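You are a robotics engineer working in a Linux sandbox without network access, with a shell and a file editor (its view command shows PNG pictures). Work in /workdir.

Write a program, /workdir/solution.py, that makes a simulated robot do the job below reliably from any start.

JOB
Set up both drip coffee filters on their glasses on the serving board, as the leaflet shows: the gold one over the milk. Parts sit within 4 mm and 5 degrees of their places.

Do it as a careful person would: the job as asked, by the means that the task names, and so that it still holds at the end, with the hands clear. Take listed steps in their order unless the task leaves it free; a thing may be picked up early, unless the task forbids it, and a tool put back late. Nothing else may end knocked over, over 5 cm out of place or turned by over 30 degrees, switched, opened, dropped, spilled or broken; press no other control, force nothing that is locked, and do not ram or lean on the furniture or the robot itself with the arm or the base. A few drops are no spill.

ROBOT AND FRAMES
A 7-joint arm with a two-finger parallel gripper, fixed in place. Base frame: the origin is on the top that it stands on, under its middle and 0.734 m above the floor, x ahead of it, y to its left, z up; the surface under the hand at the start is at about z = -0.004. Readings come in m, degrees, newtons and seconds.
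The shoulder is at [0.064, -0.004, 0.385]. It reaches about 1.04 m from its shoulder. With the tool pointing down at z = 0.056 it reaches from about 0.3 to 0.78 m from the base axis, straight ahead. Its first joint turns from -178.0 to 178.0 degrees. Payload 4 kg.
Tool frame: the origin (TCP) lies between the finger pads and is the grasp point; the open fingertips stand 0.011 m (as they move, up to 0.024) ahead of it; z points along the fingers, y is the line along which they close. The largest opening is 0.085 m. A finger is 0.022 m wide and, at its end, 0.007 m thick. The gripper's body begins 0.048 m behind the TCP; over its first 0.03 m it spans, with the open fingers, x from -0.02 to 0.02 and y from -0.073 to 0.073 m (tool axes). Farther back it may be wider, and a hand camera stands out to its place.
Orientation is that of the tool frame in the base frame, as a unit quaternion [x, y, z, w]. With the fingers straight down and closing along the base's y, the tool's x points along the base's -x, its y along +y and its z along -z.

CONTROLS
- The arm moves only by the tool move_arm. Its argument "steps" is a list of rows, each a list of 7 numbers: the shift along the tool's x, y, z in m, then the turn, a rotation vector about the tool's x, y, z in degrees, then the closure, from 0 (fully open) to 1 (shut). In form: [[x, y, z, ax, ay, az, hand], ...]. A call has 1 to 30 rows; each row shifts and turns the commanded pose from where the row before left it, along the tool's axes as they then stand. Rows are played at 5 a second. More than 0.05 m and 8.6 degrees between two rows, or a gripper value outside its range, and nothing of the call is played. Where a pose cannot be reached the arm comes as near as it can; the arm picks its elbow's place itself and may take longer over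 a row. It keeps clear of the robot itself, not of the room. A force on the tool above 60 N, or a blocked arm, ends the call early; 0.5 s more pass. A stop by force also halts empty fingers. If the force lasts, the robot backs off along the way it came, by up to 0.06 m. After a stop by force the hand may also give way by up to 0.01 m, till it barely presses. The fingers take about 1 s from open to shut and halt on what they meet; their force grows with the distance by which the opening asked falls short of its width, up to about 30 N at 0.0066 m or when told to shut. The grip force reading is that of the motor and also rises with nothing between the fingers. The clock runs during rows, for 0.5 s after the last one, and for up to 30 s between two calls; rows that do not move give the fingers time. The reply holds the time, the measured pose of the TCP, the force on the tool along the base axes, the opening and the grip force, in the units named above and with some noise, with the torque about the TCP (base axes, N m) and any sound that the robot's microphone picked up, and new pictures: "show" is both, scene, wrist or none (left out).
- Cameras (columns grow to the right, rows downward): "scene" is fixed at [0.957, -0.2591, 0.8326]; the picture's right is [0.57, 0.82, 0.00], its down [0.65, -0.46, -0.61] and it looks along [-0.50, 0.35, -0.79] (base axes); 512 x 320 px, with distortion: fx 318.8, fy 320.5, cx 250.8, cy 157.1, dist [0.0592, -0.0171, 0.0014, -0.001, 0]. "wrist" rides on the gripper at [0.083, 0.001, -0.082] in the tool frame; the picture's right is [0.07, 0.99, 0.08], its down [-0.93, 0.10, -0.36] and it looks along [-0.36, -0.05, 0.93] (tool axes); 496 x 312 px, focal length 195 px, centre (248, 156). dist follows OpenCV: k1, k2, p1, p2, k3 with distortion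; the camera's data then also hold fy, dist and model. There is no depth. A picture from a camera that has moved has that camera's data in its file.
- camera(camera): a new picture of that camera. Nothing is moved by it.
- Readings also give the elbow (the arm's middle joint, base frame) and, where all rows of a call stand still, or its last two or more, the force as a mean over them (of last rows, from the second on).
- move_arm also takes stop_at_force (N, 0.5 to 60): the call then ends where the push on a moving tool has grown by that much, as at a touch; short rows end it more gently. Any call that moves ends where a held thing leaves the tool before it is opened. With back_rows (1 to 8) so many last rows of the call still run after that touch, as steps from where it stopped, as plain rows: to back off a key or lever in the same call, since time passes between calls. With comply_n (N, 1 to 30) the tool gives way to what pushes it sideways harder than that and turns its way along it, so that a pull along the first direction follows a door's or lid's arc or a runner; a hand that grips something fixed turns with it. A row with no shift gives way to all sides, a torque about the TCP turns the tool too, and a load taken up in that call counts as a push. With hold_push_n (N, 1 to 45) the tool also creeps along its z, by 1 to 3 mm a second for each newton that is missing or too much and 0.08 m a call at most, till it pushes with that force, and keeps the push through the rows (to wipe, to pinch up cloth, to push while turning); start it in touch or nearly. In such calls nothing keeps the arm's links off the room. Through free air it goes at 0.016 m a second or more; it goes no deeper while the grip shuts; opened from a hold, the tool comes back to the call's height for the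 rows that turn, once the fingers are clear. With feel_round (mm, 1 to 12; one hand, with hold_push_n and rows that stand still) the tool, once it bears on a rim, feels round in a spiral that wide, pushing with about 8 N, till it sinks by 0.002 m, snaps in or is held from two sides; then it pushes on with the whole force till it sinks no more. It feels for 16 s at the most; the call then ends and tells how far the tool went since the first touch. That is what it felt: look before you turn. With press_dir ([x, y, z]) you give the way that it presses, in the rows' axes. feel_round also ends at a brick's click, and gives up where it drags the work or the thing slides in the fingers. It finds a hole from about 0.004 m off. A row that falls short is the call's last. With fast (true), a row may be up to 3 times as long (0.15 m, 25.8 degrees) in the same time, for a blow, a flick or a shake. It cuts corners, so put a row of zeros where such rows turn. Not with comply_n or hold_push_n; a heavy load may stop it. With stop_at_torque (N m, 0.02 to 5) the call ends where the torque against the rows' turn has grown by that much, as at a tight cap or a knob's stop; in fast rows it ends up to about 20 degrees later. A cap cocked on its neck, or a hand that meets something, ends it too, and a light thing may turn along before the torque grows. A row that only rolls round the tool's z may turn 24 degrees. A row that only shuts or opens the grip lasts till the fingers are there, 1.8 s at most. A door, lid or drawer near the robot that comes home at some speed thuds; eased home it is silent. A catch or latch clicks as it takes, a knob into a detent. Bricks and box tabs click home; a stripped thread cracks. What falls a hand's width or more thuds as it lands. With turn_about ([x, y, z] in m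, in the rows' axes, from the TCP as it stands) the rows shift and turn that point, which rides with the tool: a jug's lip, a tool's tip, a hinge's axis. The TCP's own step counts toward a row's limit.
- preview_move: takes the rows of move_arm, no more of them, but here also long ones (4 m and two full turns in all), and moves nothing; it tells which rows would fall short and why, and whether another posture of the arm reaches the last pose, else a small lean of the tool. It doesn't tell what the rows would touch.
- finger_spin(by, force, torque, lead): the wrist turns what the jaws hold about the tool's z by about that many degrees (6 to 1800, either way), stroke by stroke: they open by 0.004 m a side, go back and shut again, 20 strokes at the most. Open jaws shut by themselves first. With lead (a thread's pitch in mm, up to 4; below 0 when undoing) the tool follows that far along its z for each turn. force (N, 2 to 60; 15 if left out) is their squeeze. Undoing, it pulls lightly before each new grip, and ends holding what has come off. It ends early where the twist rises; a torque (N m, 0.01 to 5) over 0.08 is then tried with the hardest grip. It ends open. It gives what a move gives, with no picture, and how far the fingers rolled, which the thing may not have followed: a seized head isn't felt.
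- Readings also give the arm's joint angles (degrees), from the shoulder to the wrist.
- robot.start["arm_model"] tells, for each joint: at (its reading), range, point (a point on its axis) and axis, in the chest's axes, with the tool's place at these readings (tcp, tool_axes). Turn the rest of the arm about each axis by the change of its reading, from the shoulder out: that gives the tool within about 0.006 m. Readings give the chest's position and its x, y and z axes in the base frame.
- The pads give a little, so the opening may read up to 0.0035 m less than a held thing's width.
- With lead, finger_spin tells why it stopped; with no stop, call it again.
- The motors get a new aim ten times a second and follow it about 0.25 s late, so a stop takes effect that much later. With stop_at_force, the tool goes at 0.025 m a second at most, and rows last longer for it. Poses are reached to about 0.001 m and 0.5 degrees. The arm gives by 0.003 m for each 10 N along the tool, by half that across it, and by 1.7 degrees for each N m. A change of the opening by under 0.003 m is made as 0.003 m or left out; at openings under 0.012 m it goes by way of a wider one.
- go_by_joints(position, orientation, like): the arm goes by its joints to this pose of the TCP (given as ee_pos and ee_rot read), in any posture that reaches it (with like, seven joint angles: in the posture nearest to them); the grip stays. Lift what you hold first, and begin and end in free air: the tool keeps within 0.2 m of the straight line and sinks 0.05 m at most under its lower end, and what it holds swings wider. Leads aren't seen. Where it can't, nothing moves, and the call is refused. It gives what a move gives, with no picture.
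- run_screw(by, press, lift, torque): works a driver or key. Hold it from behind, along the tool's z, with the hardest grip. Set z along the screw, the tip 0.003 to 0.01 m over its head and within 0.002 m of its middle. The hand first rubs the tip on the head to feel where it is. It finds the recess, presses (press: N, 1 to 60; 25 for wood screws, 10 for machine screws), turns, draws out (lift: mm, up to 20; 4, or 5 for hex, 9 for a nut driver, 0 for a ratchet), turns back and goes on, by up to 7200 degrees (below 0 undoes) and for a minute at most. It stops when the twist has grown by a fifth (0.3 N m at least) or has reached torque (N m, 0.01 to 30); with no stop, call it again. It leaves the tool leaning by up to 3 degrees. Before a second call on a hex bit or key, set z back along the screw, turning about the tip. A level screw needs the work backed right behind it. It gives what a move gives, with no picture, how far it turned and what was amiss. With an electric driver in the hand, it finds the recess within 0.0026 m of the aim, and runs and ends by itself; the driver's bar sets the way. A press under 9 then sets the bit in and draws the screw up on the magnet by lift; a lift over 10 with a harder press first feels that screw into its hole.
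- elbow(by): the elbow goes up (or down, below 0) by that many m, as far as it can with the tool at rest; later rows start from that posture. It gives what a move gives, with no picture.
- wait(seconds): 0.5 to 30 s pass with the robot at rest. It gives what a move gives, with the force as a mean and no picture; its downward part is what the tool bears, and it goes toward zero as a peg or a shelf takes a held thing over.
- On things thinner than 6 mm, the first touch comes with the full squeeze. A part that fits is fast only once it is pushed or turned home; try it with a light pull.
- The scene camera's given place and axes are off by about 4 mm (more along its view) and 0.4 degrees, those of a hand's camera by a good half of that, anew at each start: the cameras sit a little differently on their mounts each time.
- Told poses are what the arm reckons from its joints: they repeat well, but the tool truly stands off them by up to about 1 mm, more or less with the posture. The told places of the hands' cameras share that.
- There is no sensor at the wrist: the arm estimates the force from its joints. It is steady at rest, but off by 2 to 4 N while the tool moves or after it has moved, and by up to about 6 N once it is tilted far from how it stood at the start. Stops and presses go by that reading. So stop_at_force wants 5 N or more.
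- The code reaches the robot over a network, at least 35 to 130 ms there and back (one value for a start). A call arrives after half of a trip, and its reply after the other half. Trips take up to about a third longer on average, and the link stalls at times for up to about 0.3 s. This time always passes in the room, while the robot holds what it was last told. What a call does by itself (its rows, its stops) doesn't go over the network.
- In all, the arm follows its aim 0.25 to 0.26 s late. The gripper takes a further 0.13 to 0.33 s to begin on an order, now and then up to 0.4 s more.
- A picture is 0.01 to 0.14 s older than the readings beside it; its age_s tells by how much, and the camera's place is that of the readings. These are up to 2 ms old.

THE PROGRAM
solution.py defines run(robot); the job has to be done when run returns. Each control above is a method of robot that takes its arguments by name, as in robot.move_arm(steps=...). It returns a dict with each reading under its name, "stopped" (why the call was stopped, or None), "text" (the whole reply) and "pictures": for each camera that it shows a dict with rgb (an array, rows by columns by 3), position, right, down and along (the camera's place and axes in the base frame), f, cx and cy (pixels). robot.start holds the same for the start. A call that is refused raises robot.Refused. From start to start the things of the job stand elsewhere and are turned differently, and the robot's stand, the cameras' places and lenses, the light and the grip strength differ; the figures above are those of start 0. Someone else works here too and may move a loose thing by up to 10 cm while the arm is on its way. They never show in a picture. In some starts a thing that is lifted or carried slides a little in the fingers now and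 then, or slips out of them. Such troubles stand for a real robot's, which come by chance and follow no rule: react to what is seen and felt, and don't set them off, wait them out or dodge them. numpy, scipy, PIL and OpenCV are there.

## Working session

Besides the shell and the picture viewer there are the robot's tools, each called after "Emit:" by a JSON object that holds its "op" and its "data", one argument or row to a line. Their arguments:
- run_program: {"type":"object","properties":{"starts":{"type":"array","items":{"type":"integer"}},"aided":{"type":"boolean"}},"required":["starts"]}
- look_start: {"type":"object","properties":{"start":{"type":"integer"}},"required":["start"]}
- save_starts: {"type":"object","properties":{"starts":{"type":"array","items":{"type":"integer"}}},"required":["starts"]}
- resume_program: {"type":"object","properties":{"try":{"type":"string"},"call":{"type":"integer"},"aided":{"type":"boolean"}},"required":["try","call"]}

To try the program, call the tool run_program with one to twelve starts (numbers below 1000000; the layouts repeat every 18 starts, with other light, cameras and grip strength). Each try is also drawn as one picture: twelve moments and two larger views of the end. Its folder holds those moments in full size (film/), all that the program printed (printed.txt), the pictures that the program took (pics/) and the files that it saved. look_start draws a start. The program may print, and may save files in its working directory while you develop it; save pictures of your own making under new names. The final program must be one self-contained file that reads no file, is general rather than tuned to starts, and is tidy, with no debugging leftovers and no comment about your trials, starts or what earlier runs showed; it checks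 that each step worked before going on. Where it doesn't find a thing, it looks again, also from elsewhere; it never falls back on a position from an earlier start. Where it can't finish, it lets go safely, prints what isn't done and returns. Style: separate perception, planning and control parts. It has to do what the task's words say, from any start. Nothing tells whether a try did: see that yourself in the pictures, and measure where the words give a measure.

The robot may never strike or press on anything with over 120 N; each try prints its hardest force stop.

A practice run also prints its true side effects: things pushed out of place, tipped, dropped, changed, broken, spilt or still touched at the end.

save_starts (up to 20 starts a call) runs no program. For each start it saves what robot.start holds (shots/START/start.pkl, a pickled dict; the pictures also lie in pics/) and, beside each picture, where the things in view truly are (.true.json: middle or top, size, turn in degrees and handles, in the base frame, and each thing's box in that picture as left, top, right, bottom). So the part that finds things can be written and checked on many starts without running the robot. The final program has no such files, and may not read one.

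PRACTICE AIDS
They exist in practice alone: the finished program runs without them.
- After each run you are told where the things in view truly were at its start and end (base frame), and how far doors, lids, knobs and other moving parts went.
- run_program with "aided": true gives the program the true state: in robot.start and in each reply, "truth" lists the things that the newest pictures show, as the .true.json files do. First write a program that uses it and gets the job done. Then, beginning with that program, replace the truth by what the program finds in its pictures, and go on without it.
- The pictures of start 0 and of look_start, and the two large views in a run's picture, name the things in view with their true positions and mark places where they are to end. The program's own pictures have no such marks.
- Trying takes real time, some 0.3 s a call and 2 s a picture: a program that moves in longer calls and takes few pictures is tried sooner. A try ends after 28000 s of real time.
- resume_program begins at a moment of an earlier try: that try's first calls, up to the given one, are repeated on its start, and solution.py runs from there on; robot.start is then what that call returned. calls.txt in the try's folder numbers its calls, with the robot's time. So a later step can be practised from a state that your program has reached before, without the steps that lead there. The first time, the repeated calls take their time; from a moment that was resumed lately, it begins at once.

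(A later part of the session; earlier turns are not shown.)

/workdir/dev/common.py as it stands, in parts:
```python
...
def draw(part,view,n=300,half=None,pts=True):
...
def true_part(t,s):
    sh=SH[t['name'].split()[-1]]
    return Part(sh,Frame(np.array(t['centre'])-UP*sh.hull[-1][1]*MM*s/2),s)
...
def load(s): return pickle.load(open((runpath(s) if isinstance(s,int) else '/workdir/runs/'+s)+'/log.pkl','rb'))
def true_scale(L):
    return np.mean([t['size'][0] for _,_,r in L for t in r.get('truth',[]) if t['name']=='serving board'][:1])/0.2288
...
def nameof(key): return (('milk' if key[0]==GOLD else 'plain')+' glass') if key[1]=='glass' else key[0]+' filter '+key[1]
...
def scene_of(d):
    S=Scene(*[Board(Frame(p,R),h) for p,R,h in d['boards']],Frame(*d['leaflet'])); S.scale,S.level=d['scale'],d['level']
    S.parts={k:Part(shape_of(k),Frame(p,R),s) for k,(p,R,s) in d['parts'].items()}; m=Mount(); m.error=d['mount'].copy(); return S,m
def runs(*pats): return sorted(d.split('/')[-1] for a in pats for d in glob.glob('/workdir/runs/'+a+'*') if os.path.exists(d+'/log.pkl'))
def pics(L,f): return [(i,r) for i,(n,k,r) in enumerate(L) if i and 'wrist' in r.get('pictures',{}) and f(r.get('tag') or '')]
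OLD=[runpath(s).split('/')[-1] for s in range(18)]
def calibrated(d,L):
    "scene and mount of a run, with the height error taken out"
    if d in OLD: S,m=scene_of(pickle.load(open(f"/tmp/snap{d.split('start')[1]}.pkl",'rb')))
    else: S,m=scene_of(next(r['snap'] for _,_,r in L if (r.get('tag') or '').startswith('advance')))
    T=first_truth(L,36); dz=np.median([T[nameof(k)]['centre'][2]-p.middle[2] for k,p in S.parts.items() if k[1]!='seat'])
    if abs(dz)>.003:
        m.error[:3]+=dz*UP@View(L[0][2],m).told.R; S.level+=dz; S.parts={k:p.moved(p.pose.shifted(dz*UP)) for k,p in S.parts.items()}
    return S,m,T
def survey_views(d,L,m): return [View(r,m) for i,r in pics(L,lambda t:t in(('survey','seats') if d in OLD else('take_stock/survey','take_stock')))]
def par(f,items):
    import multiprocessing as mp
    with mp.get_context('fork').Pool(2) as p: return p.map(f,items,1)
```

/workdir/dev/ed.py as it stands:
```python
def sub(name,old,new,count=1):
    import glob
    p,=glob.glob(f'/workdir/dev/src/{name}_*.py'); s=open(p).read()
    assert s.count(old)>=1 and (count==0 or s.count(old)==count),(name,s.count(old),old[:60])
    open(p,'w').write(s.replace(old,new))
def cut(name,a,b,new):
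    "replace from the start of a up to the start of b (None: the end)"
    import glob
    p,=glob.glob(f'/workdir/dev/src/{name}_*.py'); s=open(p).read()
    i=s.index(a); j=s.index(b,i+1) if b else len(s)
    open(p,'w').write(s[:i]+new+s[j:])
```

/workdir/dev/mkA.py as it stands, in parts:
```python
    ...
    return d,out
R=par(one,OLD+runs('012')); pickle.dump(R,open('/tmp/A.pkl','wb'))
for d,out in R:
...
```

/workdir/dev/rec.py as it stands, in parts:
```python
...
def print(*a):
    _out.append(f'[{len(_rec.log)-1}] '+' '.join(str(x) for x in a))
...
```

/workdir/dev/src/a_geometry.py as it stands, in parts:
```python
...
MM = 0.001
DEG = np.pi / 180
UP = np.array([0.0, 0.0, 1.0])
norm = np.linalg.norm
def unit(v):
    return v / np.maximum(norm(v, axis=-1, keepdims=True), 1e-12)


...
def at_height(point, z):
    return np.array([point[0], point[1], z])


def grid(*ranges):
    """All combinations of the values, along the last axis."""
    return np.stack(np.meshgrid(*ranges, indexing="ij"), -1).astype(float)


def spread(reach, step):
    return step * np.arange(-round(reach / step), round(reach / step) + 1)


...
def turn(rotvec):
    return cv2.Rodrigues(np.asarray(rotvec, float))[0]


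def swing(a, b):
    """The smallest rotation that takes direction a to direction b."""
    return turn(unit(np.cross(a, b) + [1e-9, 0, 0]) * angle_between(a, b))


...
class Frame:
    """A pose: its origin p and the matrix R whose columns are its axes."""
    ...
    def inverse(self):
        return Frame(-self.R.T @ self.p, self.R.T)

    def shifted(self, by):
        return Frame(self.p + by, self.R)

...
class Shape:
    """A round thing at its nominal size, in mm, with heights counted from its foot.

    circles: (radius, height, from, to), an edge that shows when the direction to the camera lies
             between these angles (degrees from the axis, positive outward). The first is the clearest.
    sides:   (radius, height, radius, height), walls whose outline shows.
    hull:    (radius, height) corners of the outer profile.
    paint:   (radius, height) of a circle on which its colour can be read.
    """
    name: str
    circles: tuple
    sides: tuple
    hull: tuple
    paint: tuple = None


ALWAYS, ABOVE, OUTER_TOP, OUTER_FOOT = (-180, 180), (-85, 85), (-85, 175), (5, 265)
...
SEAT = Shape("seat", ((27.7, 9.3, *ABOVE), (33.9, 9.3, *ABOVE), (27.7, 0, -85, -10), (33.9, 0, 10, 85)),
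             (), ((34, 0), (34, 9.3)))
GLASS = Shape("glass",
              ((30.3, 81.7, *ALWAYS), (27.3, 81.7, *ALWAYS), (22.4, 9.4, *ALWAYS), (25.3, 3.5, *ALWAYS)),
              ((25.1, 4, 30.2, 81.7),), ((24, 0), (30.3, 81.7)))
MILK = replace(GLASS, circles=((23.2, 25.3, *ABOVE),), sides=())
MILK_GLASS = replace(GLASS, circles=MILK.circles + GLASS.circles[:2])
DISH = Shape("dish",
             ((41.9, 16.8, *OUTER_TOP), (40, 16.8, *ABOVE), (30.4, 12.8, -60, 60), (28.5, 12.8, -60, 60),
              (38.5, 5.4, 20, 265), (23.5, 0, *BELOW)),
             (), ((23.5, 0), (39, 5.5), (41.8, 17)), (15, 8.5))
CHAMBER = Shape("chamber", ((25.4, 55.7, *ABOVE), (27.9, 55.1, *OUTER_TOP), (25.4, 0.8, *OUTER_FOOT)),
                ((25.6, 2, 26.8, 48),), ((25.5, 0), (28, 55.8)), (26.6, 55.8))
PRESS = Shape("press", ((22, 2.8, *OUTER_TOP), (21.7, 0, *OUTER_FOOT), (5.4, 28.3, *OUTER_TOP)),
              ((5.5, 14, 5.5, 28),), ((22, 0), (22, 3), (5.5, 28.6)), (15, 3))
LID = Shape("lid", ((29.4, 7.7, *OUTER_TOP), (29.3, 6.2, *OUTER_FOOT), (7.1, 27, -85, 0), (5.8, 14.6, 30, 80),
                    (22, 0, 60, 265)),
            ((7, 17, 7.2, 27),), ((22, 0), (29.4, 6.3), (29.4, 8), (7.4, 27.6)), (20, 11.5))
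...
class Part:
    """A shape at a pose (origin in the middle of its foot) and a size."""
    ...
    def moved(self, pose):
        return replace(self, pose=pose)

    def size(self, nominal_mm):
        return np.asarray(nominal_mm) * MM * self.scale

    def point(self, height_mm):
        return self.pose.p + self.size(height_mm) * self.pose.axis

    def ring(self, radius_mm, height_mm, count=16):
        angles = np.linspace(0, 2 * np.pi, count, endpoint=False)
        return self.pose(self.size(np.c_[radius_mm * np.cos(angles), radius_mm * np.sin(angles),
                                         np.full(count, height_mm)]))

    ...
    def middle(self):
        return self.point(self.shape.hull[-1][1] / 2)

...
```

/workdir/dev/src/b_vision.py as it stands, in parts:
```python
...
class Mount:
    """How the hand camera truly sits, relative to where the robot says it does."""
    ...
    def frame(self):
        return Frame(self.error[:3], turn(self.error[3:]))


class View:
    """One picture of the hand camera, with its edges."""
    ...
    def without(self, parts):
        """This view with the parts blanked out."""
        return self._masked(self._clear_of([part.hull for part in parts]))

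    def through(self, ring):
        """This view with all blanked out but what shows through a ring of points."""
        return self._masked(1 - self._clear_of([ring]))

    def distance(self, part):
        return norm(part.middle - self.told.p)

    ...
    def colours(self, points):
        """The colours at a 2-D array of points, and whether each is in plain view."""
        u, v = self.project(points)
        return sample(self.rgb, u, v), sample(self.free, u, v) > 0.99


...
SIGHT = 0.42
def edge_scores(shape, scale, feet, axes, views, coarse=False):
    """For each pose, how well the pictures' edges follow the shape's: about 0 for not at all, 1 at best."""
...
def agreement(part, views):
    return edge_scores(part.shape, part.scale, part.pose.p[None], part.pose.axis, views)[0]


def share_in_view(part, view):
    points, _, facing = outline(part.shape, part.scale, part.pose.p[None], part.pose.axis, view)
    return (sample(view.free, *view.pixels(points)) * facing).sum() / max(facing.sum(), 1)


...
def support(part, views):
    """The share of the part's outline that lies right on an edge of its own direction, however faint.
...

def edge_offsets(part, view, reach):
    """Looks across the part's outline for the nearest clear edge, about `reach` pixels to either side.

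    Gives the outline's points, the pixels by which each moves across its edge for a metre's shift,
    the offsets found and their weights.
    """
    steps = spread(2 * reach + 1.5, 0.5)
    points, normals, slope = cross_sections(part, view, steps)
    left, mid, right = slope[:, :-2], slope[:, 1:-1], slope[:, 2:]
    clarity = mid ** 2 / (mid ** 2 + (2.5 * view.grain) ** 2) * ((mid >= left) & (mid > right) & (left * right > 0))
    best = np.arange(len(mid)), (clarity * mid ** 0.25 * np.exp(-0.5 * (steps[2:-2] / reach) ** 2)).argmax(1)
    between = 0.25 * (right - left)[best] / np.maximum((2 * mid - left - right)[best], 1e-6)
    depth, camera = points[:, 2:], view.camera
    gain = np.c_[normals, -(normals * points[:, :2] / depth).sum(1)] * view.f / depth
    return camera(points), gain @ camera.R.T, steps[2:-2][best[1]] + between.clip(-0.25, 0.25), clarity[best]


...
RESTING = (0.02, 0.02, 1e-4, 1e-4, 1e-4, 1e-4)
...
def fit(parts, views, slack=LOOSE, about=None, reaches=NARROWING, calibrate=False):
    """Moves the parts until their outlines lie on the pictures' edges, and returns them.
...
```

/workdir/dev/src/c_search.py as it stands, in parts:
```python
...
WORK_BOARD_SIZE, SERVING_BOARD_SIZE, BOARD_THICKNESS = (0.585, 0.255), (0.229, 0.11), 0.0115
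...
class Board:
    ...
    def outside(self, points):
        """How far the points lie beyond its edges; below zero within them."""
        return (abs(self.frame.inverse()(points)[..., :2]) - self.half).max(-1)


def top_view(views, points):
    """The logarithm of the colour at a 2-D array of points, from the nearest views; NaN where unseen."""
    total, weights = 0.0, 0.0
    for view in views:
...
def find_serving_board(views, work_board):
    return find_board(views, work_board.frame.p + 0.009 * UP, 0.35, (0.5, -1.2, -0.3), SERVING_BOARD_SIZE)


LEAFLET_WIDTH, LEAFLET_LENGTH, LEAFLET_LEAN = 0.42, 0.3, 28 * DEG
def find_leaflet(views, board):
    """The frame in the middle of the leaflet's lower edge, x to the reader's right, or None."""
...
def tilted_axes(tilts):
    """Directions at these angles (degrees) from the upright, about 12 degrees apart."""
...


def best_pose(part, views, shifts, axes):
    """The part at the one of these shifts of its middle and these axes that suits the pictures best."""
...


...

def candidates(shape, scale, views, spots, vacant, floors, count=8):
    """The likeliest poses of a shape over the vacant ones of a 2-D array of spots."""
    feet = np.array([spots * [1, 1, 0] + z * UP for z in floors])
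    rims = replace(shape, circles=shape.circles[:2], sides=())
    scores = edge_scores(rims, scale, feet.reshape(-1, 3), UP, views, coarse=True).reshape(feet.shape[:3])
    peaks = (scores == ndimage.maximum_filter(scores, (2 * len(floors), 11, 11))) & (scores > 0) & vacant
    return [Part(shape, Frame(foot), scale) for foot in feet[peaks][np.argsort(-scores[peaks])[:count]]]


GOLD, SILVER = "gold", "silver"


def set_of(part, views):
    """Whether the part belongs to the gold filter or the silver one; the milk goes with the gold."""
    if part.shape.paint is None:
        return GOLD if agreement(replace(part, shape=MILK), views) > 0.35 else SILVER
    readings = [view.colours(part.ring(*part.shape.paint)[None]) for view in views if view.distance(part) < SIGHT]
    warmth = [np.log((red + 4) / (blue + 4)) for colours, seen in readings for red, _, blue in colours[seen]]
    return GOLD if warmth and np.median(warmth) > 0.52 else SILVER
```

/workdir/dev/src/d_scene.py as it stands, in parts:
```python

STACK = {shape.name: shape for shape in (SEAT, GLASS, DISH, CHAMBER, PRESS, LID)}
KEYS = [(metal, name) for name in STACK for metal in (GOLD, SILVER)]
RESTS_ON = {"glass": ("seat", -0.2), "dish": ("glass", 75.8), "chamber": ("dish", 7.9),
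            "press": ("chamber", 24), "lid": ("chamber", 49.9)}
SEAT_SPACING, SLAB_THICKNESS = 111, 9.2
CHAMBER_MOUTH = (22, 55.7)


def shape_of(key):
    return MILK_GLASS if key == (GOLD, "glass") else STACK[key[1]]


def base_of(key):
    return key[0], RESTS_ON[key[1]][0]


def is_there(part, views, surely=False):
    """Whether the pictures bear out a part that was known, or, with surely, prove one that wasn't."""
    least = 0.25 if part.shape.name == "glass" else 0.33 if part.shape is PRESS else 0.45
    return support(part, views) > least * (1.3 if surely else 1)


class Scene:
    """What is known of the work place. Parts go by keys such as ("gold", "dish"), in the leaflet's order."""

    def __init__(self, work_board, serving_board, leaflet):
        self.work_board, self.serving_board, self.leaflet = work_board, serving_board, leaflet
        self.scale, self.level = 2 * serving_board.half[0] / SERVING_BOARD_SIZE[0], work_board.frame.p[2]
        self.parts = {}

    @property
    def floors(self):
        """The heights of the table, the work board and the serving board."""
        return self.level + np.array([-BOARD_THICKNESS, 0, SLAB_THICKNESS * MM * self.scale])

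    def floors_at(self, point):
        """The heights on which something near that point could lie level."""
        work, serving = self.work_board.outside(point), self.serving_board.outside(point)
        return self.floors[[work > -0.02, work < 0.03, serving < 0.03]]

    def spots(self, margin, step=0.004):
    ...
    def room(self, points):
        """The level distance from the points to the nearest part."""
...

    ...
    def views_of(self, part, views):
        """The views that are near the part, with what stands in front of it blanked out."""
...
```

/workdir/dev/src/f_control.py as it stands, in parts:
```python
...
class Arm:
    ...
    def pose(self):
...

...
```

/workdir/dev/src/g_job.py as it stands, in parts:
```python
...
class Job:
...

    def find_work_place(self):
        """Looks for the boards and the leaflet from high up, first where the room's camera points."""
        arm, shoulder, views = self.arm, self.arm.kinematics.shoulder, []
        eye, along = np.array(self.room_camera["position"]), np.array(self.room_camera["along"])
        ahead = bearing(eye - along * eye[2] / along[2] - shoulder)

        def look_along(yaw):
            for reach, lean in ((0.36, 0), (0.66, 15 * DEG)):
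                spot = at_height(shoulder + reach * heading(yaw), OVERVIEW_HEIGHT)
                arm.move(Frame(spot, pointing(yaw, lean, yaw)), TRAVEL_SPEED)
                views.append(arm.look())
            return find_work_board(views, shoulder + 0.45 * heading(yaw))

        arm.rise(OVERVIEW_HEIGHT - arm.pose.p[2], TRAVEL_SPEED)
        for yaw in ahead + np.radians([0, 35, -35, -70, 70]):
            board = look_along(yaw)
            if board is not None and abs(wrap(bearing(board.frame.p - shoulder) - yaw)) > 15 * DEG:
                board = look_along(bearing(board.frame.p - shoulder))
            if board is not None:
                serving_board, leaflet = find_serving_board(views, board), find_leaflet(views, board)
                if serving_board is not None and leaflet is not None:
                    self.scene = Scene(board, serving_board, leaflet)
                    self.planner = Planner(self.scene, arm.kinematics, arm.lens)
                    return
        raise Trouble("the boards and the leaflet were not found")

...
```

View /workdir/start0/pics/000_scene.png

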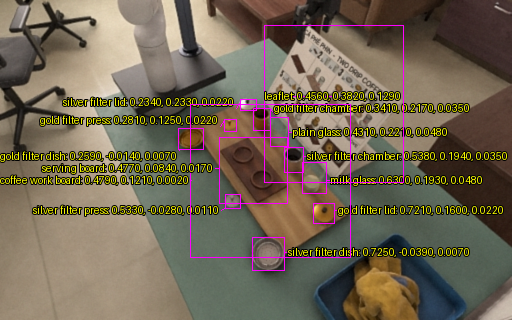

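```bash
cd /workdir/dev; cat > events.py <<'E'
# when did things move without being held?
from common import *
np.set_printoptions(precision=0)
for d in (runs(*sys.argv[1:]) if sys.argv[1:] else OLD+runs('011','012')):
    L=load(d); T={}; at={}; o=[]
    for i,(n,k,r) in enumerate(L):
        for t in r.get('truth',[]):
            nm=t['name']
            if nm in T:
                dd=np.subtract(t['centre'],T[nm]['centre'])
                if norm(dd[:2])>.012 and abs(dd[2])<.004 and t['centre'][2]<.07 and norm(np.subtract(r['ee_pos'],t['centre']))>.035:
                    o.append(f"{nm} {at[nm]}->{i} {r.get('tag')} {dd*1000} hand{norm(np.subtract(r['ee_pos'],T[nm]['centre']))*1000:.0f}")
            T[nm]=t; at[nm]=i
    if o: print(d,o[:3])
E
python events.py
cat > t.py <<'E'
from common import *
np.set_printoptions(precision=2)
R=pickle.load(open('/tmp/B.pkl','rb'))
for name in sorted({r[2] for r in R}):
  for lo,hi in((0,.2),(.2,.27),(.27,.4)):
    P,N=(np.array([r[4:9] for r in R if r[2]==name and r[3]==l and lo<r[9]<=hi]) for l in(1,0))
    if len(P) and len(N): print(name,lo,len(P),len(N),'P min',P.min(0)[:3],'2%',np.percentile(P,2,0)[:3],'50%',np.median(P,0)[:3],'N 98%',np.percentile(N,98,0)[:4],'max',N.max(0)[:4])
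E
python t.py
```

```text
007_start1 ['gold filter chamber 61->62 carry gold filter dish [ 7. 10.  0.] hand198']
008_start12 ['gold filter chamber 70->71 hover gold filter chamber [-65. -41.   0.] hand68']
008_start15 ['milk glass 22->23 hover milk glass [30.  2.  0.] hand83']
008_start16 ['plain glass 11->12 seats [-27.  15.   0.] hand199']
011_start0 ['milk glass 45->46 advance/take/close_in/travel gold glass [ 22. -21.   0.] hand81']
012_start1 ['plain glass 53->54 advance/put_in_place/put/travel gold glass [-26.  11.   0.] hand187']
012_start29 ['gold filter chamber 144->145 advance/take/close_in/travel gold chamber [-63. -25.   0.] hand70', 'gold filter chamber 145->146 advance/take/close_in gold chamber [-23.  -9.   0.] hand98']
chamber 0 153 76 P min [0.7  0.09 0.26] 2% [0.73 0.14 0.3 ] 50% [0.82 0.35 0.46] N 98% [0.19 0.08 0.1  0.2 ] max [0.24 0.1  0.11 0.2 ]
chamber 0.2 151 129 P min [0.66 0.16 0.2 ] 2% [0.72 0.19 0.28] 50% [0.83 0.36 0.48] N 98% [0.16 0.09 0.1  0.2 ] max [0.23 0.12 0.12 0.24]
chamber 0.27 108 73 P min [0.59 0.15 0.29] 2% [0.61 0.19 0.3 ] 50% [0.84 0.36 0.44] N 98% [0.11 0.07 0.09 0.18] max [0.16 0.08 0.1  0.27]
dish 0 70 30 P min [0.64 0.19 0.32] 2% [0.74 0.22 0.45] 50% [0.87 0.47 0.58] N 98% [0.12 0.08 0.08 0.1 ] max [0.15 0.09 0.08 0.1 ]
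dish 0.2 47 21 P min [0.74 0.26 0.29] 2% [0.74 0.27 0.35] 50% [0.86 0.47 0.61] N 98% [0.09 0.1  0.08 0.2 ] max [0.1  0.11 0.09 0.22]
dish 0.27 41 25 P min [0.64 0.27 0.31] 2% [0.69 0.28 0.33] 50% [0.83 0.4  0.47] N 98% [0.13 0.08 0.09 0.18] max [0.15 0.08 0.1  0.19]
glass 0 65 24 P min [0.37 0.2  0.39] 2% [0.48 0.21 0.4 ] 50% [0.71 0.47 0.56] N 98% [0.13 0.08 0.1  0.18] max [0.18 0.08 0.1  0.18]
glass 0.2 54 39 P min [0.18 0.15 0.21] 2% [0.2  0.15 0.22] 50% [0.6  0.36 0.47] N 98% [0.17 0.12 0.12 0.2 ] max [0.18 0.12 0.12 0.22]
glass 0.27 9 5 P min [0.24 0.13 0.18] 2% [0.24 0.14 0.18] 50% [0.36 0.24 0.28] N 98% [0.02 0.07 0.07 0.13] max [0.02 0.07 0.07 0.13]
glassM 0 52 27 P min [0.41 0.16 0.49] 2% [0.45 0.16 0.49] 50% [0.77 0.51 0.6 ] N 98% [0.13 0.09 0.08 0.17] max [0.14 0.1  0.09 0.18]
glassM 0.2 51 32 P min [0.49 0.16 0.33] 2% [0.5  0.17 0.37] 50% [0.66 0.38 0.44] N 98% [0.18 0.1  0.12 0.17] max [0.24 0.1  0.16 0.18]
lid 0 51 27 P min [0.77 0.17 0.43] 2% [0.78 0.18 0.43] 50% [0.92 0.45 0.55] N 98% [0.1  0.08 0.08 0.14] max [0.12 0.08 0.09 0.15]
lid 0.2 45 38 P min [0.72 0.19 0.41] 2% [0.73 0.22 0.42] 50% [0.92 0.41 0.57] N 98% [0.09 0.09 0.09 0.13] max [0.1  0.13 0.1  0.14]
lid 0.27 60 58 P min [0.72 0.18 0.39] 2% [0.76 0.19 0.42] 50% [0.92 0.48 0.59] N 98% [0.15 0.08 0.13 0.16] max [0.27 0.09 0.16 0.19]
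press 0 20 14 P min [0.62 0.12 0.33] 2% [0.63 0.19 0.34] 50% [0.76 0.38 0.42] N 98% [0.12 0.1  0.1  0.15] max [0.12 0.11 0.11 0.15]
press 0.2 66 67 P min [0.56 0.16 0.28] 2% [0.57 0.2  0.3 ] 50% [0.71 0.33 0.41] N 98% [0.09 0.08 0.11 0.17] max [0.11 0.09 0.12 0.24]
press 0.27 149 97 P min [0.42 0.07 0.25] 2% [0.48 0.14 0.28] 50% [0.67 0.34 0.38] N 98% [0.13 0.1  0.12 0.15] max [0.22 0.11 0.15 0.17]
seat 0.2 50 46 P min [0.55 0.24 0.32] 2% [0.61 0.33 0.38] 50% [0.76 0.45 0.46] N 98% [0.15 0.09 0.1  0.14] max [0.18 0.1  0.1  0.15]
seat 0.27 29 18 P min [0.49 0.22 0.33] 2% [0.49 0.23 0.34] 50% [0.6  0.32 0.45] N 98% [0.12 0.08 0.09 0.14] max [0.13 0.08 0.09 0.14]
```

```bash
cd /workdir/dev; cp -r src old/src_before_fixes; cat > t.py <<'E'
from ed import *
cut('c','GOLD, SILVER = ',None,'''GOLD, SILVER = "gold", "silver"


def warmth(points, views):
    """How much green outweighs blue at a 2-D array of points."""
    readings = [view.colours(points) for view in views]
    ratios = [(green + 4) / (blue + 4) for colours, seen in readings for _, green, blue in colours[seen]]
    return np.log(np.median(ratios or 1.0))


def paper_warmth(leaflet, views):
    sheet = leaflet @ Frame(np.zeros(3), turn([-LEAFLET_LEAN, 0, 0]))
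    return warmth(sheet(grid(spread(0.18, 0.01), 0, 0.15 + spread(0.12, 0.01))[:, 0]), views)


def set_of(part, views, white):
    """Whether the part belongs to the gold filter or the silver one; the milk goes with the gold."""
    if part.shape.paint is None:
        return GOLD if agreement(replace(part, shape=MILK), views) > 0.35 else SILVER
    return GOLD if warmth(part.ring(*part.shape.paint)[None], views) > white + 0.17 else SILVER
''')
sub('b','''def edge_offsets(''','''def evidence(part, views):
    """How surely the views show a part where it was measured. Above 1 it counts as found."""
    return np.sqrt(max(agreement(part, views), 0) * support(part, views)) / part.shape.plainness


def edge_offsets(''')
sub('a','''    paint:   (radius, height) of a circle on which its colour can be read.
''','''    paint:   (radius, height) of a circle on which its colour can be read.
    plainness: the least that its outline agrees with a picture that shows it.
''')
sub('a','''    paint: tuple = None
''','''    paint: tuple = None
    plainness: float = 0.32
''')
sub('a','''((24, 0), (30.3, 81.7)))''','''((24, 0), (30.3, 81.7)), plainness=0.19)''')
sub('a','''GLASS.circles[:2])''','''GLASS.circles[:2], plainness=0.3)''')
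E
python t.py
cat > t.py <<'E'
from common import *
np.set_printoptions(precision=2)
A=dict(pickle.load(open('/tmp/A.pkl','rb')))
def one(d):
    L=load(d); S,m,T=calibrated(d,L); V=survey_views(d,L,m); S.parts={k:p for k,p in S.parts.items() if k[1]=='seat'}; res=[]
    for sh in (CHAMBER, DISH, LID, MILK_GLASS, PRESS, GLASS):
        for k,g,p,R,e in A[d]:
            if shape_of(k) is sh:
                q=Part(sh,Frame(p,R),S.scale); w=S.views_of(q,V); res.append((d,nameof(k).split()[0 if k[1]=='glass' else -1],e,agreement(q,w),support(q,w),q.tilt/DEG,S.room(q.middle)))
        for k in KEYS:
            if shape_of(k) is sh: S.parts[k]=replace(true_part(T[nameof(k)],S.scale),shape=sh)
    return res
R=sum(par(one,list(A)),[]); pickle.dump(R,open('/tmp/A3.pkl','wb'))
for n in sorted({r[1] for r in R}):
    f=lambda r:np.sqrt(max(r[3],0)*r[4])
    P=sorted((r for r in R if r[1]==n and r[2]<.003),key=f); N=sorted((r for r in R if r[1]==n and r[2]>.003),key=f)[::-1]
    print(n); 
    for X in(P,N): print('   ',[f'{r[0][4:]} {f(r):.2f} a{r[3]:.2f} s{r[4]:.2f} e{r[2]*1000:.0f} t{r[5]:.0f}' for r in X[:5]])
E
python t.py
```

```text
chamber
    ['start27 0.56 a0.77 s0.40 e1 t0', 'start22 0.56 a0.74 s0.43 e1 t0', 'start29 0.58 a0.72 s0.46 e2 t0', 'start4 0.59 a0.74 s0.47 e0 t0', 'start2 0.60 a0.75 s0.48 e0 t0']
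    ['start2 0.40 a0.63 s0.26 e334 t11', 'start16 0.38 a0.52 s0.28 e354 t22', 'start0 0.37 a0.55 s0.25 e287 t23', 'start1 0.36 a0.50 s0.26 e377 t25', 'start1 0.36 a0.50 s0.26 e378 t23']
dish
    ['start14 0.56 a0.77 s0.40 e1 t0', 'start27 0.58 a0.77 s0.44 e1 t0', 'start2 0.58 a0.73 s0.47 e1 t0', 'start25 0.59 a0.81 s0.43 e2 t0', 'start5 0.60 a0.78 s0.47 e2 t0']
    ['start13 0.48 a0.67 s0.35 e113 t2', 'start27 0.47 a0.66 s0.34 e128 t2', 'start31 0.46 a0.60 s0.36 e114 t2', 'start14 0.45 a0.66 s0.31 e139 t3', 'start14 0.45 a0.69 s0.29 e124 t4']
lid
    ['start31 0.65 a0.80 s0.53 e0 t18', 'start1 0.66 a0.81 s0.55 e1 t0', 'start5 0.68 a0.80 s0.58 e1 t0', 'start6 0.69 a0.81 s0.59 e1 t19', 'start4 0.69 a0.84 s0.56 e1 t19']
    ['start22 0.38 a0.57 s0.25 e16 t18', 'start2 0.34 a0.43 s0.26 e102 t17', 'start31 0.33 a0.42 s0.26 e87 t18', 'start6 0.33 a0.38 s0.29 e199 t14', 'start15 0.33 a0.44 s0.24 e84 t22']
milk
    ['start3 0.48 a0.52 s0.44 e1 t0', 'start7 0.50 a0.52 s0.47 e1 t0', 'start25 0.50 a0.57 s0.43 e1 t0', 'start6 0.51 a0.58 s0.46 e1 t0', 'start12 0.52 a0.59 s0.45 e0 t0']
    ['start23 0.44 a0.45 s0.42 e103 t0', 'start17 0.43 a0.47 s0.39 e236 t0', 'start28 0.42 a0.49 s0.37 e90 t0', 'start12 0.42 a0.45 s0.39 e187 t0', 'start15 0.41 a0.44 s0.38 e279 t0']
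plain
    ['start4 0.31 a0.31 s0.32 e1 t0', 'start31 0.33 a0.35 s0.32 e1 t0', 'start6 0.34 a0.36 s0.32 e0 t0', 'start2 0.35 a0.38 s0.32 e1 t0', 'start2 0.35 a0.38 s0.32 e1 t0']
    ['start22 0.31 a0.51 s0.19 e297 t12', 'start1 0.27 a0.40 s0.19 e367 t11', 'start31 0.23 a0.45 s0.12 e593 t13', 'start1 0.23 a0.34 s0.16 e201 t13', 'start16 0.23 a0.33 s0.16 e173 t14']
press
    ['start8 0.43 a0.56 s0.32 e2 t23', 'start2 0.53 a0.62 s0.45 e0 t0', 'start2 0.53 a0.63 s0.45 e1 t0', 'start8 0.55 a0.66 s0.46 e1 t15', 'start13 0.58 a0.65 s0.51 e1 t0']
    ['start21 0.35 a0.35 s0.34 e141 t5', 'start3 0.34 a0.32 s0.37 e141 t1', 'start15 0.33 a0.37 s0.30 e259 t6', 'start10 0.33 a0.33 s0.33 e174 t1', 'start17 0.33 a0.33 s0.33 e153 t2']
```

```bash
cd /workdir/dev; cat > t.py <<'E'
from ed import *
sub('c','''        return (abs(self.frame.inverse()(points)[..., :2]) - self.half).max(-1)
''','''        return (abs(self.frame.inverse()(points)[..., :2]) - self.half).max(-1)

    def outward(self, points):
        """The direction across the edge that is nearest to each point."""
        return unit(np.stack([self.outside(points + MM * axis) - self.outside(points) for axis in np.eye(3)], -1))
''')
cut('c','def candidates(','GOLD, SILVER = ','''def candidates(shape, scale, views, feet, axes, possible, count=10):
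    """The likeliest of a shape's possible poses, which are given as arrays over (floor, row, column)."""
    rims, scores = replace(shape, circles=shape.circles[:2], sides=()), np.zeros(possible.shape)
    scores[possible] = edge_scores(rims, scale, feet[possible], axes[possible], views, coarse=True)
    peaks = (scores == ndimage.maximum_filter(scores, (2 * len(feet), 11, 11))) & (scores > 0)
    return [Part(shape, Frame(feet[peaks][best], swing(UP, axes[peaks][best])), scale)
            for best in np.argsort(-scores[peaks])[:count]]


''')
open('src/d_scene.py','w').write('''

STACK = {shape.name: shape for shape in (SEAT, GLASS, DISH, CHAMBER, PRESS, LID)}
KEYS = [(metal, name) for name in STACK for metal in (GOLD, SILVER)]
SEATS, LOOSE_PARTS = KEYS[:2], KEYS[2:]
RESTS_ON = {"glass": ("seat", -0.2), "dish": ("glass", 75.8), "chamber": ("dish", 7.9),
            "press": ("chamber", 24), "lid": ("chamber", 49.9)}
SEAT_SPACING, SLAB_THICKNESS = 111, 9.2
CHAMBER_MOUTH = (22, 55.7)


def shape_of(key):
    return MILK_GLASS if key == (GOLD, "glass") else STACK[key[1]]


def base_of(key):
    return key[0], RESTS_ON[key[1]][0]


def height_in_stack(name):
    return RESTS_ON[name][1] + height_in_stack(RESTS_ON[name][0]) if name in RESTS_ON else 0


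class Scene:
    """What is known of the work place. Parts go by keys such as ("gold", "dish"), in the leaflet's order."""

    def __init__(self, work_board, serving_board, leaflet, white):
        self.work_board, self.serving_board, self.leaflet, self.white = work_board, serving_board, leaflet, white
        self.scale, self.level = 2 * serving_board.half[0] / SERVING_BOARD_SIZE[0], work_board.frame.p[2]
        self.parts, self.doubted, self.stale = {}, [], True

    # ---------------------------------------------------------------- where things are

    @property
    def floors(self):
        """The heights of the table, the work board and the serving board."""
        return self.level + np.array([-BOARD_THICKNESS, 0, SLAB_THICKNESS * MM * self.scale])

    def floors_at(self, points):
        """For each floor, whether something at the points could lie on it."""
        work, serving = self.work_board.outside(points), self.serving_board.outside(points)
        return np.array([work > -0.02, (work < 0.03) & (serving > -0.02), serving < 0.03])

    def spots(self, margin, step=0.004):
        """A 2-D array of points over the work board and a margin around it."""
        plane = grid(*(spread(half + margin, step) for half in self.work_board.half), 0)[:, :, 0]
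        return self.work_board.frame(plane)

    def stances(self, margin):
        """Feet and axes for things that lie on a floor or lean over the work board's edge, and which are possible."""
        spots = self.spots(margin)
        feet = np.array([spots + (z - self.level) * UP for z in (*self.floors, self.floors[:2].mean())])
        axes = np.array([UP + 0 * spots] * 3 + [unit(UP + 0.3 * self.work_board.outward(spots))])
        on = self.floors_at(spots)
        return feet, axes, np.array([*on, on[0] & on[1]]) & (self.room(spots) > 0.012)

    def room(self, points):
        """The level distance from the points to the nearest part."""
        return np.min([norm((points - part.middle)[..., :2], axis=-1) - part.radius
                       for part in self.parts.values() if part.shape is not SEAT], 0, initial=1.0)

    def missing(self):
        return [key for key in LOOSE_PARTS if key not in self.parts]

    def undone(self):
        return [key for key in LOOSE_PARTS if not self.in_place(key)]

    def place_of(self, key):
        """Where the part's foot belongs, or None while what it rests on isn't in place."""
        if not self.in_place(base_of(key)):
            return None
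        return self.parts[base_of(key)].point(RESTS_ON[key[1]][1])

    def in_place(self, key):
        part = self.parts.get(key)
        if part is None or part.shape is SEAT:
            return part is not None
        place = self.place_of(key)
        return (place is not None and norm((part.pose.p - place)[:2]) < 3.5 * MM
                and abs(part.pose.p[2] - place[2]) < 2.5 * MM and part.tilt < 4 * DEG)

    def stack_at(self, point, reach=0.02):
        """The parts whose middles lie over or under a point."""
        return [part for part in self.parts.values() if norm((part.middle - point)[:2]) < reach]

    def stacked_height(self, part):
        """The height that the part's foot should have, if it is on one of the stacks; else None."""
        height = self.floors[2] + part.size(height_in_stack(part.shape.name))
        over_seat = any(other.shape is SEAT for other in self.stack_at(part.middle))
        return height if over_seat and abs(part.pose.p[2] - height) < 0.02 else None

    def chamber_around(self, part):
        return next((other for other in self.parts.values() if part.shape is PRESS and other.shape is CHAMBER
                     and norm(other.middle - part.middle) < 0.025), None)

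    def covers(self, part):
        """The keys of the parts that lie on or in this one, the topmost first."""
        above = [key for key, other in self.parts.items() if key not in SEATS and other.middle[2] > part.middle[2]
                 and norm((other.middle - part.middle)[:2]) < 0.7 * (part.radius + other.radius)]
        return sorted(above, key=lambda key: -self.parts[key].middle[2])

    def first_to_take(self, key):
        """The part itself, unless a later one lies on it or in its place."""
        covers = self.covers(self.parts[key]) + self.covers(self.parts[base_of(key)])
        return next((other for other in covers if KEYS.index(other) > KEYS.index(key)), key)

    # ---------------------------------------------------------------- finding and checking

    def views_of(self, part, views):
        """The views that are near the part, with what stands in front of it blanked out."""
        views, chamber = [view for view in views if view.distance(part) < SIGHT], self.chamber_around(part)
        if chamber is not None:
            return [view.through(chamber.ring(*CHAMBER_MOUTH)) for view in views]
        others = [other for other in self.parts.values() if other is not part and other.shape.paint]
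        return [view.without([other for other in others if view.distance(other) < view.distance(part)])
                for view in views]

    def set_heights(self, serving_top):
        self.level += serving_top - self.floors[2]
        self.work_board = replace(self.work_board, frame=replace(self.work_board.frame,
                                                                 p=at_height(self.work_board.frame.p, self.level)))

    def gauge(self, views):
        """Finds all parts, adjusting their size and the camera's mount until the views agree on them."""
        on_board = [array[1:2] for array in self.stances(0)]
        self.calibrate([part for shape, count in ((CHAMBER, 2), (LID, 1))
                        for part in candidates(shape, self.scale, views, *on_board, count)], views)
        self.update(views)
        self.calibrate(self.parts.values(), views)
        self.parts.clear()
        self.update(views)

    def calibrate(self, parts, views):
        standing = [part for part in parts if part.tilt < DEG and abs(part.pose.p[2] - self.level) < 2 * MM]
        if standing:
            self.scale = fit(standing, views, RESTING, calibrate=True)[0].scale

    def update(self, views, margin=0.12):
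        """Checks the stacks from the top down, and looks afresh for all that isn't in place, the plainest first."""
        self.find_seats(views)
        guesses = [self.parts.pop(key) for key in reversed(LOOSE_PARTS)
                   if key in self.parts and (not self.in_place(key) or self.contradicted(self.parts[key], views))]
        guesses += [Part(shape_of(key), Frame(self.place_of(key)), self.scale)
                    for key in self.missing() if self.place_of(key) is not None]
        for shape in (CHAMBER, LID, DISH, PRESS, MILK_GLASS, GLASS):
            if shape in map(shape_of, self.missing()):
                self.admit(candidates(shape, self.scale, views, *self.stances(margin))
                           + [guess for guess in guesses if guess.shape is shape], views)
        self.stale = False

    def find_seats(self, views):
        """Measures the serving board's rings; what stands in them goes along if they have moved.
        The leaflet puts the gold filter on the reader's left."""
        board, around = find_serving_board(views, self.work_board), spread(0.016, 0.002)
        if board is None:
            return
        along = board.frame.R[:, 0]
        step = along * np.sign(along @ self.leaflet.R[:, 0]) * SEAT_SPACING * MM * self.scale
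        rings = [Part(SEAT, Frame(at_height(board.frame.p + side * step, self.floors[2])), self.scale)
                 for side in (-0.5, 0.5)]
        rings = fit([best_pose(ring, views, grid(around, around, 0), UP[None]) for ring in rings], views, RESTING)
        spacing = norm(rings[1].middle - rings[0].middle)
        if abs(spacing - norm(step)) < 3 * MM and all(evidence(ring, views) > 1 for ring in rings):
            self.serving_board = board
            shifts = {key[0]: ring.pose.p - self.parts.setdefault(key, ring).pose.p for key, ring in zip(SEATS, rings)}
            if max(map(norm, shifts.values())) > 3 * MM:
                self.parts.update({key: part.moved(part.pose.shifted(shifts[key[0]]))
                                   for key, part in self.parts.items() if self.in_place(key)})

    def measured(self, guess, views):
        """The part as measured near a guess, how surely it was seen, and the views that it was seen in."""
        seen, height = self.views_of(guess, views), self.stacked_height(guess)
        if not seen:
            return guess, 0, seen
        part = measure(guess, seen, self.floors[self.floors_at(guess.middle)] if height is None else [height])
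        return part, evidence(part, seen), seen

    def admit(self, guesses, views):
        """Takes the best of some guesses for the missing parts that they match. Glasses seldom lean."""
        found = [self.measured(guess, views) for guess in guesses]
        found.sort(key=lambda entry: entry[0].tilt * (0.3 if entry[0].shape.paint else 1.5) - entry[1])
        for part, sureness, seen in found:
            key = set_of(part, seen, self.white), part.shape.name
            has_room = self.room(part.middle) > 0.012 or self.stacked_height(part) is not None
            if key not in self.parts and shape_of(key) is part.shape and has_room and sureness > 1.2:
                self.parts[key] = part

    def measure(self, key, views):
        """Measures a part anew, or forgets it if it isn't near where it was."""
        part, sureness, _ = self.measured(self.parts.pop(key), views)
        if sureness > 1:
            self.parts[key] = part
        else:
            self.stale = True

    def contradicted(self, part, views):
        """Whether the views should show the part, but don't."""
        if self.chamber_around(part) or any(name != "press" for _, name in self.covers(part)):
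            return False
        near = [view for view in views if view.distance(part) < 0.8 * SIGHT]
        seen = [view for view in self.views_of(part, near) if share_in_view(part, view) > 0.6]
        return bool(seen) and agreement(part, seen) < part.shape.plainness

    def review(self, views):
        """The parts on which the views cast new doubt. Any doubt makes the scene stale."""
        doubted = [part for part in self.parts.values() if self.contradicted(part, views)
                   and all(norm(part.middle - earlier.middle) > 3 * MM for earlier in self.doubted)]
        self.doubted += doubted
        self.stale |= bool(doubted)
        return doubted
''')
E
python t.py
python - <<'E'
import re
s=open('/workdir/dev/common.py').read()
s=s.replace("Frame(*d['leaflet'])); S.scale,S.level=d['scale'],d['level']","Frame(*d['leaflet']),d.get('white',.2)); S.scale=d['scale']; S.set_heights(d['level']+.0092*S.scale); S.stale=False")
s=s.replace("S.level+=dz;","S.set_heights(S.floors[2]+dz);")
open('/workdir/dev/common.py','w').write(s)
E
cat > tgauge.py <<'E'
# the whole detection on the logged surveys
from common import *
import common
np.set_printoptions(precision=2)
def one(d):
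    L=load(d); S0,_,T=calibrated(d,L); m=Mount(); V=survey_views(d,L,m); t=time.time()
    O=[View(r,m) for i,r in pics(L,lambda t:t=='over' or 'find_work_place' in t)]
    B=S0.work_board; B=replace(B,frame=Frame(at_height(B.frame.p,.007),B.frame.R)); lf=find_leaflet(O,B)
    S=Scene(B,find_serving_board(O,B),lf,paper_warmth(lf,O)); sc0=S.scale; sc=true_scale(L)
    S.set_heights(S0.floors[2]); rec=[]; om=Scene.measured
    def measured(self,g,v): r=om(self,g,v); rec.append(r); return r
    Scene.measured=measured; oc=Scene.calibrate; first=[]
    def cal(self,p,v): first[:]=self.missing(); rec.clear(); oc(self,p,v)
    Scene.calibrate=cal
    S.gauge(V); Scene.measured=om; Scene.calibrate=oc
    err={k:norm(p.middle-T[nameof(k)]['centre'])*1000 for k,p in S.parts.items() if k[1]!='seat'}
    o=[]
    for sh in (CHAMBER,LID,DISH,PRESS,MILK_GLASS,GLASS):
        e=lambda p:min(norm(p.middle-T[nameof(k)]['centre']) for k in KEYS if shape_of(k) is sh)
        f=lambda r:r[1]-r[0].tilt*(.3 if sh.paint else 1.5)
        o.append(f"{min([f(r) for r in rec if r[0] in S.parts.values() and r[0].shape is sh],default=0):.2f}/{max([f(r) for r in rec if r[0].shape is sh and e(r[0])>.02],default=0):.2f}")
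    w={g:[warmth(p.ring(*p.shape.paint)[None],S.views_of(p,V))-S.white for k,p in S.parts.items() if p.shape.paint and k[0]==g] for g in(GOLD,SILVER)}
    print(d,*o,'first',len(first),'miss',S.missing(),len(S.parts),'err',round(max(err.values()),1),[k for k in err if err[k]>3],f"sc {100*(sc0/sc-1):.1f} {100*(S.scale/sc-1):.1f} warm {min(w[GOLD]):.2f} {max(w[SILVER]):.2f} t{time.time()-t:.0f}",flush=True)
par(one,runs(*sys.argv[1:]) or OLD+runs('012'))
E
python tgauge.py
```

```text
Shell command timed out.
Tool interaction exceeded 880.0 seconds.
```

```bash

```

```text
(no output)
```

```bash
cd /workdir/dev; ps aux --sort=-%cpu | head -8; free -m; wc -l src/*; ls -la tgauge.py; grep -n "def candidates\|def outward\|def evidence" src/*; grep -n set_heights common.py | cut -c1-120; ls -t /tmp/bash_jobs.*/ | head -3
```

```text
USER       PID %CPU %MEM    VSZ   RSS TTY      STAT START   TIME COMMAND
root        55  7.5  0.0      0     0 ?        S    02:37  12:24 [kswapd0]
root         1  0.3  0.3  64644 12624 ?        S<Ll 02:37   0:34 /process_api --firecracker-init --addr 0.0.0.0:2024 --max-ws-buffer-size 32768 --block-local-connections --log-vsock-port 5002 --control-vsock-port 5001 --listen-vsock-port 2024 --tcp-readiness-only --auth-required
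root       356  0.1  0.0      0     0 ?        I<   02:37   0:17 [kworker/1:1H-kblockd]
root      3171  0.0  0.0      0     0 ?        I    04:22   0:03 [kworker/0:0-virtio_vsock]
root      2965  0.0  0.0      0     0 ?        I    04:02   0:01 [kworker/1:0-virtio_vsock]
root        15  0.0  0.0      0     0 ?        I    02:37   0:01 [rcu_preempt]
               total        used        free      shared  buff/cache   available
Mem:            3983         274        3805          13          55        3709
Swap:              0           0           0
  195 src/a_geometry.py
  245 src/b_vision.py
  169 src/c_search.py
  210 src/d_scene.py
  298 src/e_planning.py
  110 src/f_control.py
  268 src/g_job.py
 1495 total
-rw-r--r-- 1 agent agent 1793 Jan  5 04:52 tgauge.py
src/b_vision.py:185:def evidence(part, views):
src/c_search.py:21:    def outward(self, points):
src/c_search.py:141:def candidates(shape, scale, views, feet, axes, possible, count=10):
38:    S=Scene(*[Board(Frame(p,R),h) for p,R,h in d['boards']],Frame(*d['leaflet']),d.get('white',.2)); S.scale=d['scale
49:        m.error[:3]+=dz*UP@View(L[0][2],m).told.R; S.set_heights(S.floors[2]+dz); S.parts={k:p.moved(p.pose.shifted(d
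063173611930
19ab6cf6ab96
```

```bash
cd /workdir/dev; cat > t.py <<'E'
from ed import *
cut('d','    def measured(','    def contradicted(','''    def measured(self, guess, views):
        """The part as measured near a guess, how surely it was seen, and the set that it seems to belong to."""
        seen, height = self.views_of(guess, views), self.stacked_height(guess)
        if not seen:
            return guess, 0, SILVER
        part = measure(guess, seen, self.floors[self.floors_at(guess.middle)] if height is None else [height])
        return part, evidence(part, seen), set_of(part, seen, self.white)

    def admit(self, guesses, views):
        """Takes the best of some guesses for the missing parts that they match. Glasses seldom lean."""
        found = [self.measured(guess, views) for guess in guesses]
        found.sort(key=lambda entry: entry[0].tilt * (0.3 if entry[0].shape.paint else 1.5) - entry[1])
        for part, sureness, metal in found:
            key = metal, part.shape.name
            has_room = self.room(part.middle) > 0.012 or self.stacked_height(part) is not None
            if key not in self.parts and shape_of(key) is part.shape and has_room and sureness > 1.2:
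                self.parts[key] = part

    def measure(self, key, views):
        """Measures a part anew, or forgets it if it isn't near where it was."""
        part, sureness, _ = self.measured(self.parts.pop(key), views)
        if sureness > 1:
            self.parts[key] = part
        else:
            self.stale = True

''')
E
python t.py; (ulimit -v 3500000; timeout 200 /usr/bin/env python tgauge.py 012_start22 012_start27)
```

```text
012_start22 1.75/0.81 1.38/1.56 2.23/1.05 2.00/0.76 2.10/1.10 2.00/1.19 first 1 miss [('gold', 'dish')] 11 err 213.3 [('gold', 'lid')] sc -1.0 -0.2 warm 0.43 -0.02 t31
012_start27 1.73/0.81 2.19/1.39 1.82/0.99 1.83/0.89 1.95/0.64 1.98/1.27 first 0 miss [] 12 err 1.5 [] sc 0.4 -0.4 warm 0.51 -0.01 t34
```

```bash
cd /workdir/dev; cat > t.py <<'E'
from common import *
np.set_printoptions(precision=2)
d='012_start22'; L=load(d); S,m,T=calibrated(d,L); V=survey_views(d,L,m); t=T['gold filter lid']; print(t, S.level)
S.parts={k:p for k,p in S.parts.items() if k[1] in('seat','chamber')}
c=np.array(t['centre']); print('outside',S.work_board.outside(c),S.serving_board.outside(c),S.work_board.outward(c))
ims=[]
for g in candidates(LID,S.scale,V,*S.stances(.12)):
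    p,e,_=S.measured(g,V); print((g.middle-c)*1000,round(g.tilt/DEG),(p.middle-c)*1000,round(p.tilt/DEG),round(e,2))
    if norm(g.middle-c)<.04:
        ims+=[draw(p,v,250,.06) for v in V if share_in_view(p,v)>.5]
        for _ in range(2):
            p,e,_=S.measured(p,V); print('   again',(p.middle-c)*1000,round(p.tilt/DEG),p.pose.axis,round(e,2))
sheet(ims,4)
E
timeout 200 python t.py
```

```text
{'name': 'gold filter lid', 'centre': [0.175, 0.279, 0.013], 'size': [0.056, 0.056, 0.026], 'yaw': 136.0, 'tilt': 18, 'foot_top_z': [-0.011, 0.036]} 0.005750349957326948
outside 0.015422797462655069 0.1716977649168056 [0.03 1.   0.  ]
[  45.48 -207.64    5.81] 0 [  44.9  -208.39    5.79] 0 1.41
[ 525.1  -112.32    5.81] 0 [ 525.79 -113.99    5.84] 0 2.67
[ 536.9  -232.8     5.81] 0 [ 536.55 -233.15   10.01] 2 1.57
[ 226.49 -181.94   14.51] 0 [ 223.82 -185.      8.44] 16 1.41
[ 330.42 -185.57   14.51] 0 [ 330.49 -187.39   12.32] 8 1.37
[337.77 -89.77   5.81] 0 [337.75 -96.62  11.5 ] 22 0.96
[16.61 -2.75 -0.49] 17 [ 9.9  -6.22  4.15] 14 0.89
   again [ 2.97 -1.5   1.29] 19 [0.32 0.07 0.95] 0.9
   again [0.27 0.44 5.81] 0 [-0.  0.  1.] 1.01
[ 129.01 -222.56    5.81] 0 [ 126.86 -223.65    4.22] 19 0.97
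[ 712.15 -142.86   -5.69] 0 [ 711.53 -141.75   -0.37] 15 0.83
[468.12  89.79  -5.69] 0 [470.17  94.37  -5.69] 0 0.98
```

View /workdir/my/t.png

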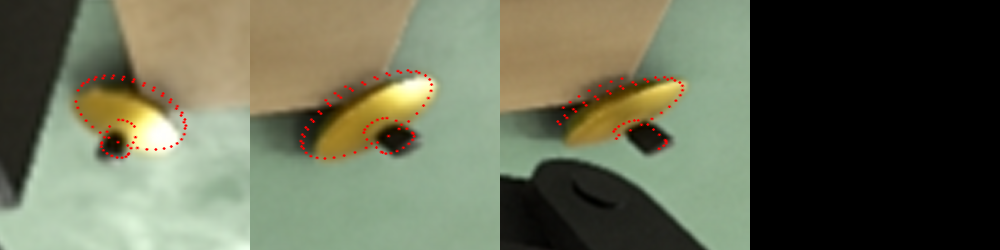

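```bash
cd /workdir/dev; cat > t.py <<'E'
from common import *
np.set_printoptions(precision=2)
d='012_start22'; L=load(d); S,m,T=calibrated(d,L); V=survey_views(d,L,m); t=T['gold filter lid']
S.parts={k:p for k,p in S.parts.items() if k[1] in('seat','chamber')}
c=np.array(t['centre']); print(S.work_board.frame.inverse()(c),S.work_board.half,S.work_board.frame.R[:,0])
g=true_part(t,S.scale); w=S.views_of(g,V); print([round(v.distance(g),2) for v in V],[round(share_in_view(g,v),2) for v in V])
near=spread(.008,.002)
p=best_pose(g,w,grid(near,near,near),tilted_axes((0,9,18,27))); p,=fit([p],w)
print((p.middle-c)*1000,p.pose.p[2]-S.level,p.pose.axis,agreement(p,w),support(p,w),evidence(p,w))
rims=replace(LID,circles=LID.circles[:2],sides=())
print(edge_scores(rims,S.scale,p.pose.p[None],p.pose.axis,V,True),edge_scores(LID,S.scale,p.pose.p[None],p.pose.axis,V,True))
for q in candidates(LID,S.scale,V,*S.stances(.12)): print((q.middle-c)*1000,edge_scores(rims,S.scale,q.pose.p[None],q.pose.axis,V,True),edge_scores(LID,S.scale,q.pose.p[None],q.pose.axis,V,True))
sheet([draw(p,v,250,.06) for v in V if share_in_view(p,v)>.5],4)
E
timeout 200 python t.py
```

```text
[ 0.34 -0.14  0.01] [0.33 0.12] [-1.    0.03  0.  ]
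[np.float64(0.73), np.float64(0.6), np.float64(0.49), np.float64(0.4), np.float64(0.38), np.float64(0.49), np.float64(0.65), np.float64(0.43), np.float64(0.44), np.float64(0.33)] [np.float64(0.0), np.float64(0.0), np.float64(0.94), np.float64(0.2), np.float64(0.49), np.float64(1.0), np.float64(0.0), np.float64(0.74), np.float64(0.0), np.float64(0.0)]
[-0.44 -0.09  0.8 ] -0.004340414253083967 [-0.11  0.3   0.95] 0.7989025215028606 0.35754994 1.6701876564005187
[0.31] [0.31]
[  45.48 -207.64    5.81] [0.74] [0.56]
[ 525.1  -112.32    5.81] [0.72] [0.65]
[ 536.9  -232.8     5.81] [0.72] [0.53]
[ 226.49 -181.94   14.51] [0.7] [0.48]
[ 330.42 -185.57   14.51] [0.68] [0.44]
[337.77 -89.77   5.81] [0.41] [0.27]
[16.61 -2.75 -0.49] [0.39] [0.37]
[ 129.01 -222.56    5.81] [0.38] [0.28]
[ 712.15 -142.86   -5.69] [0.37] [0.29]
[468.12  89.79  -5.69] [0.34] [0.39]
```

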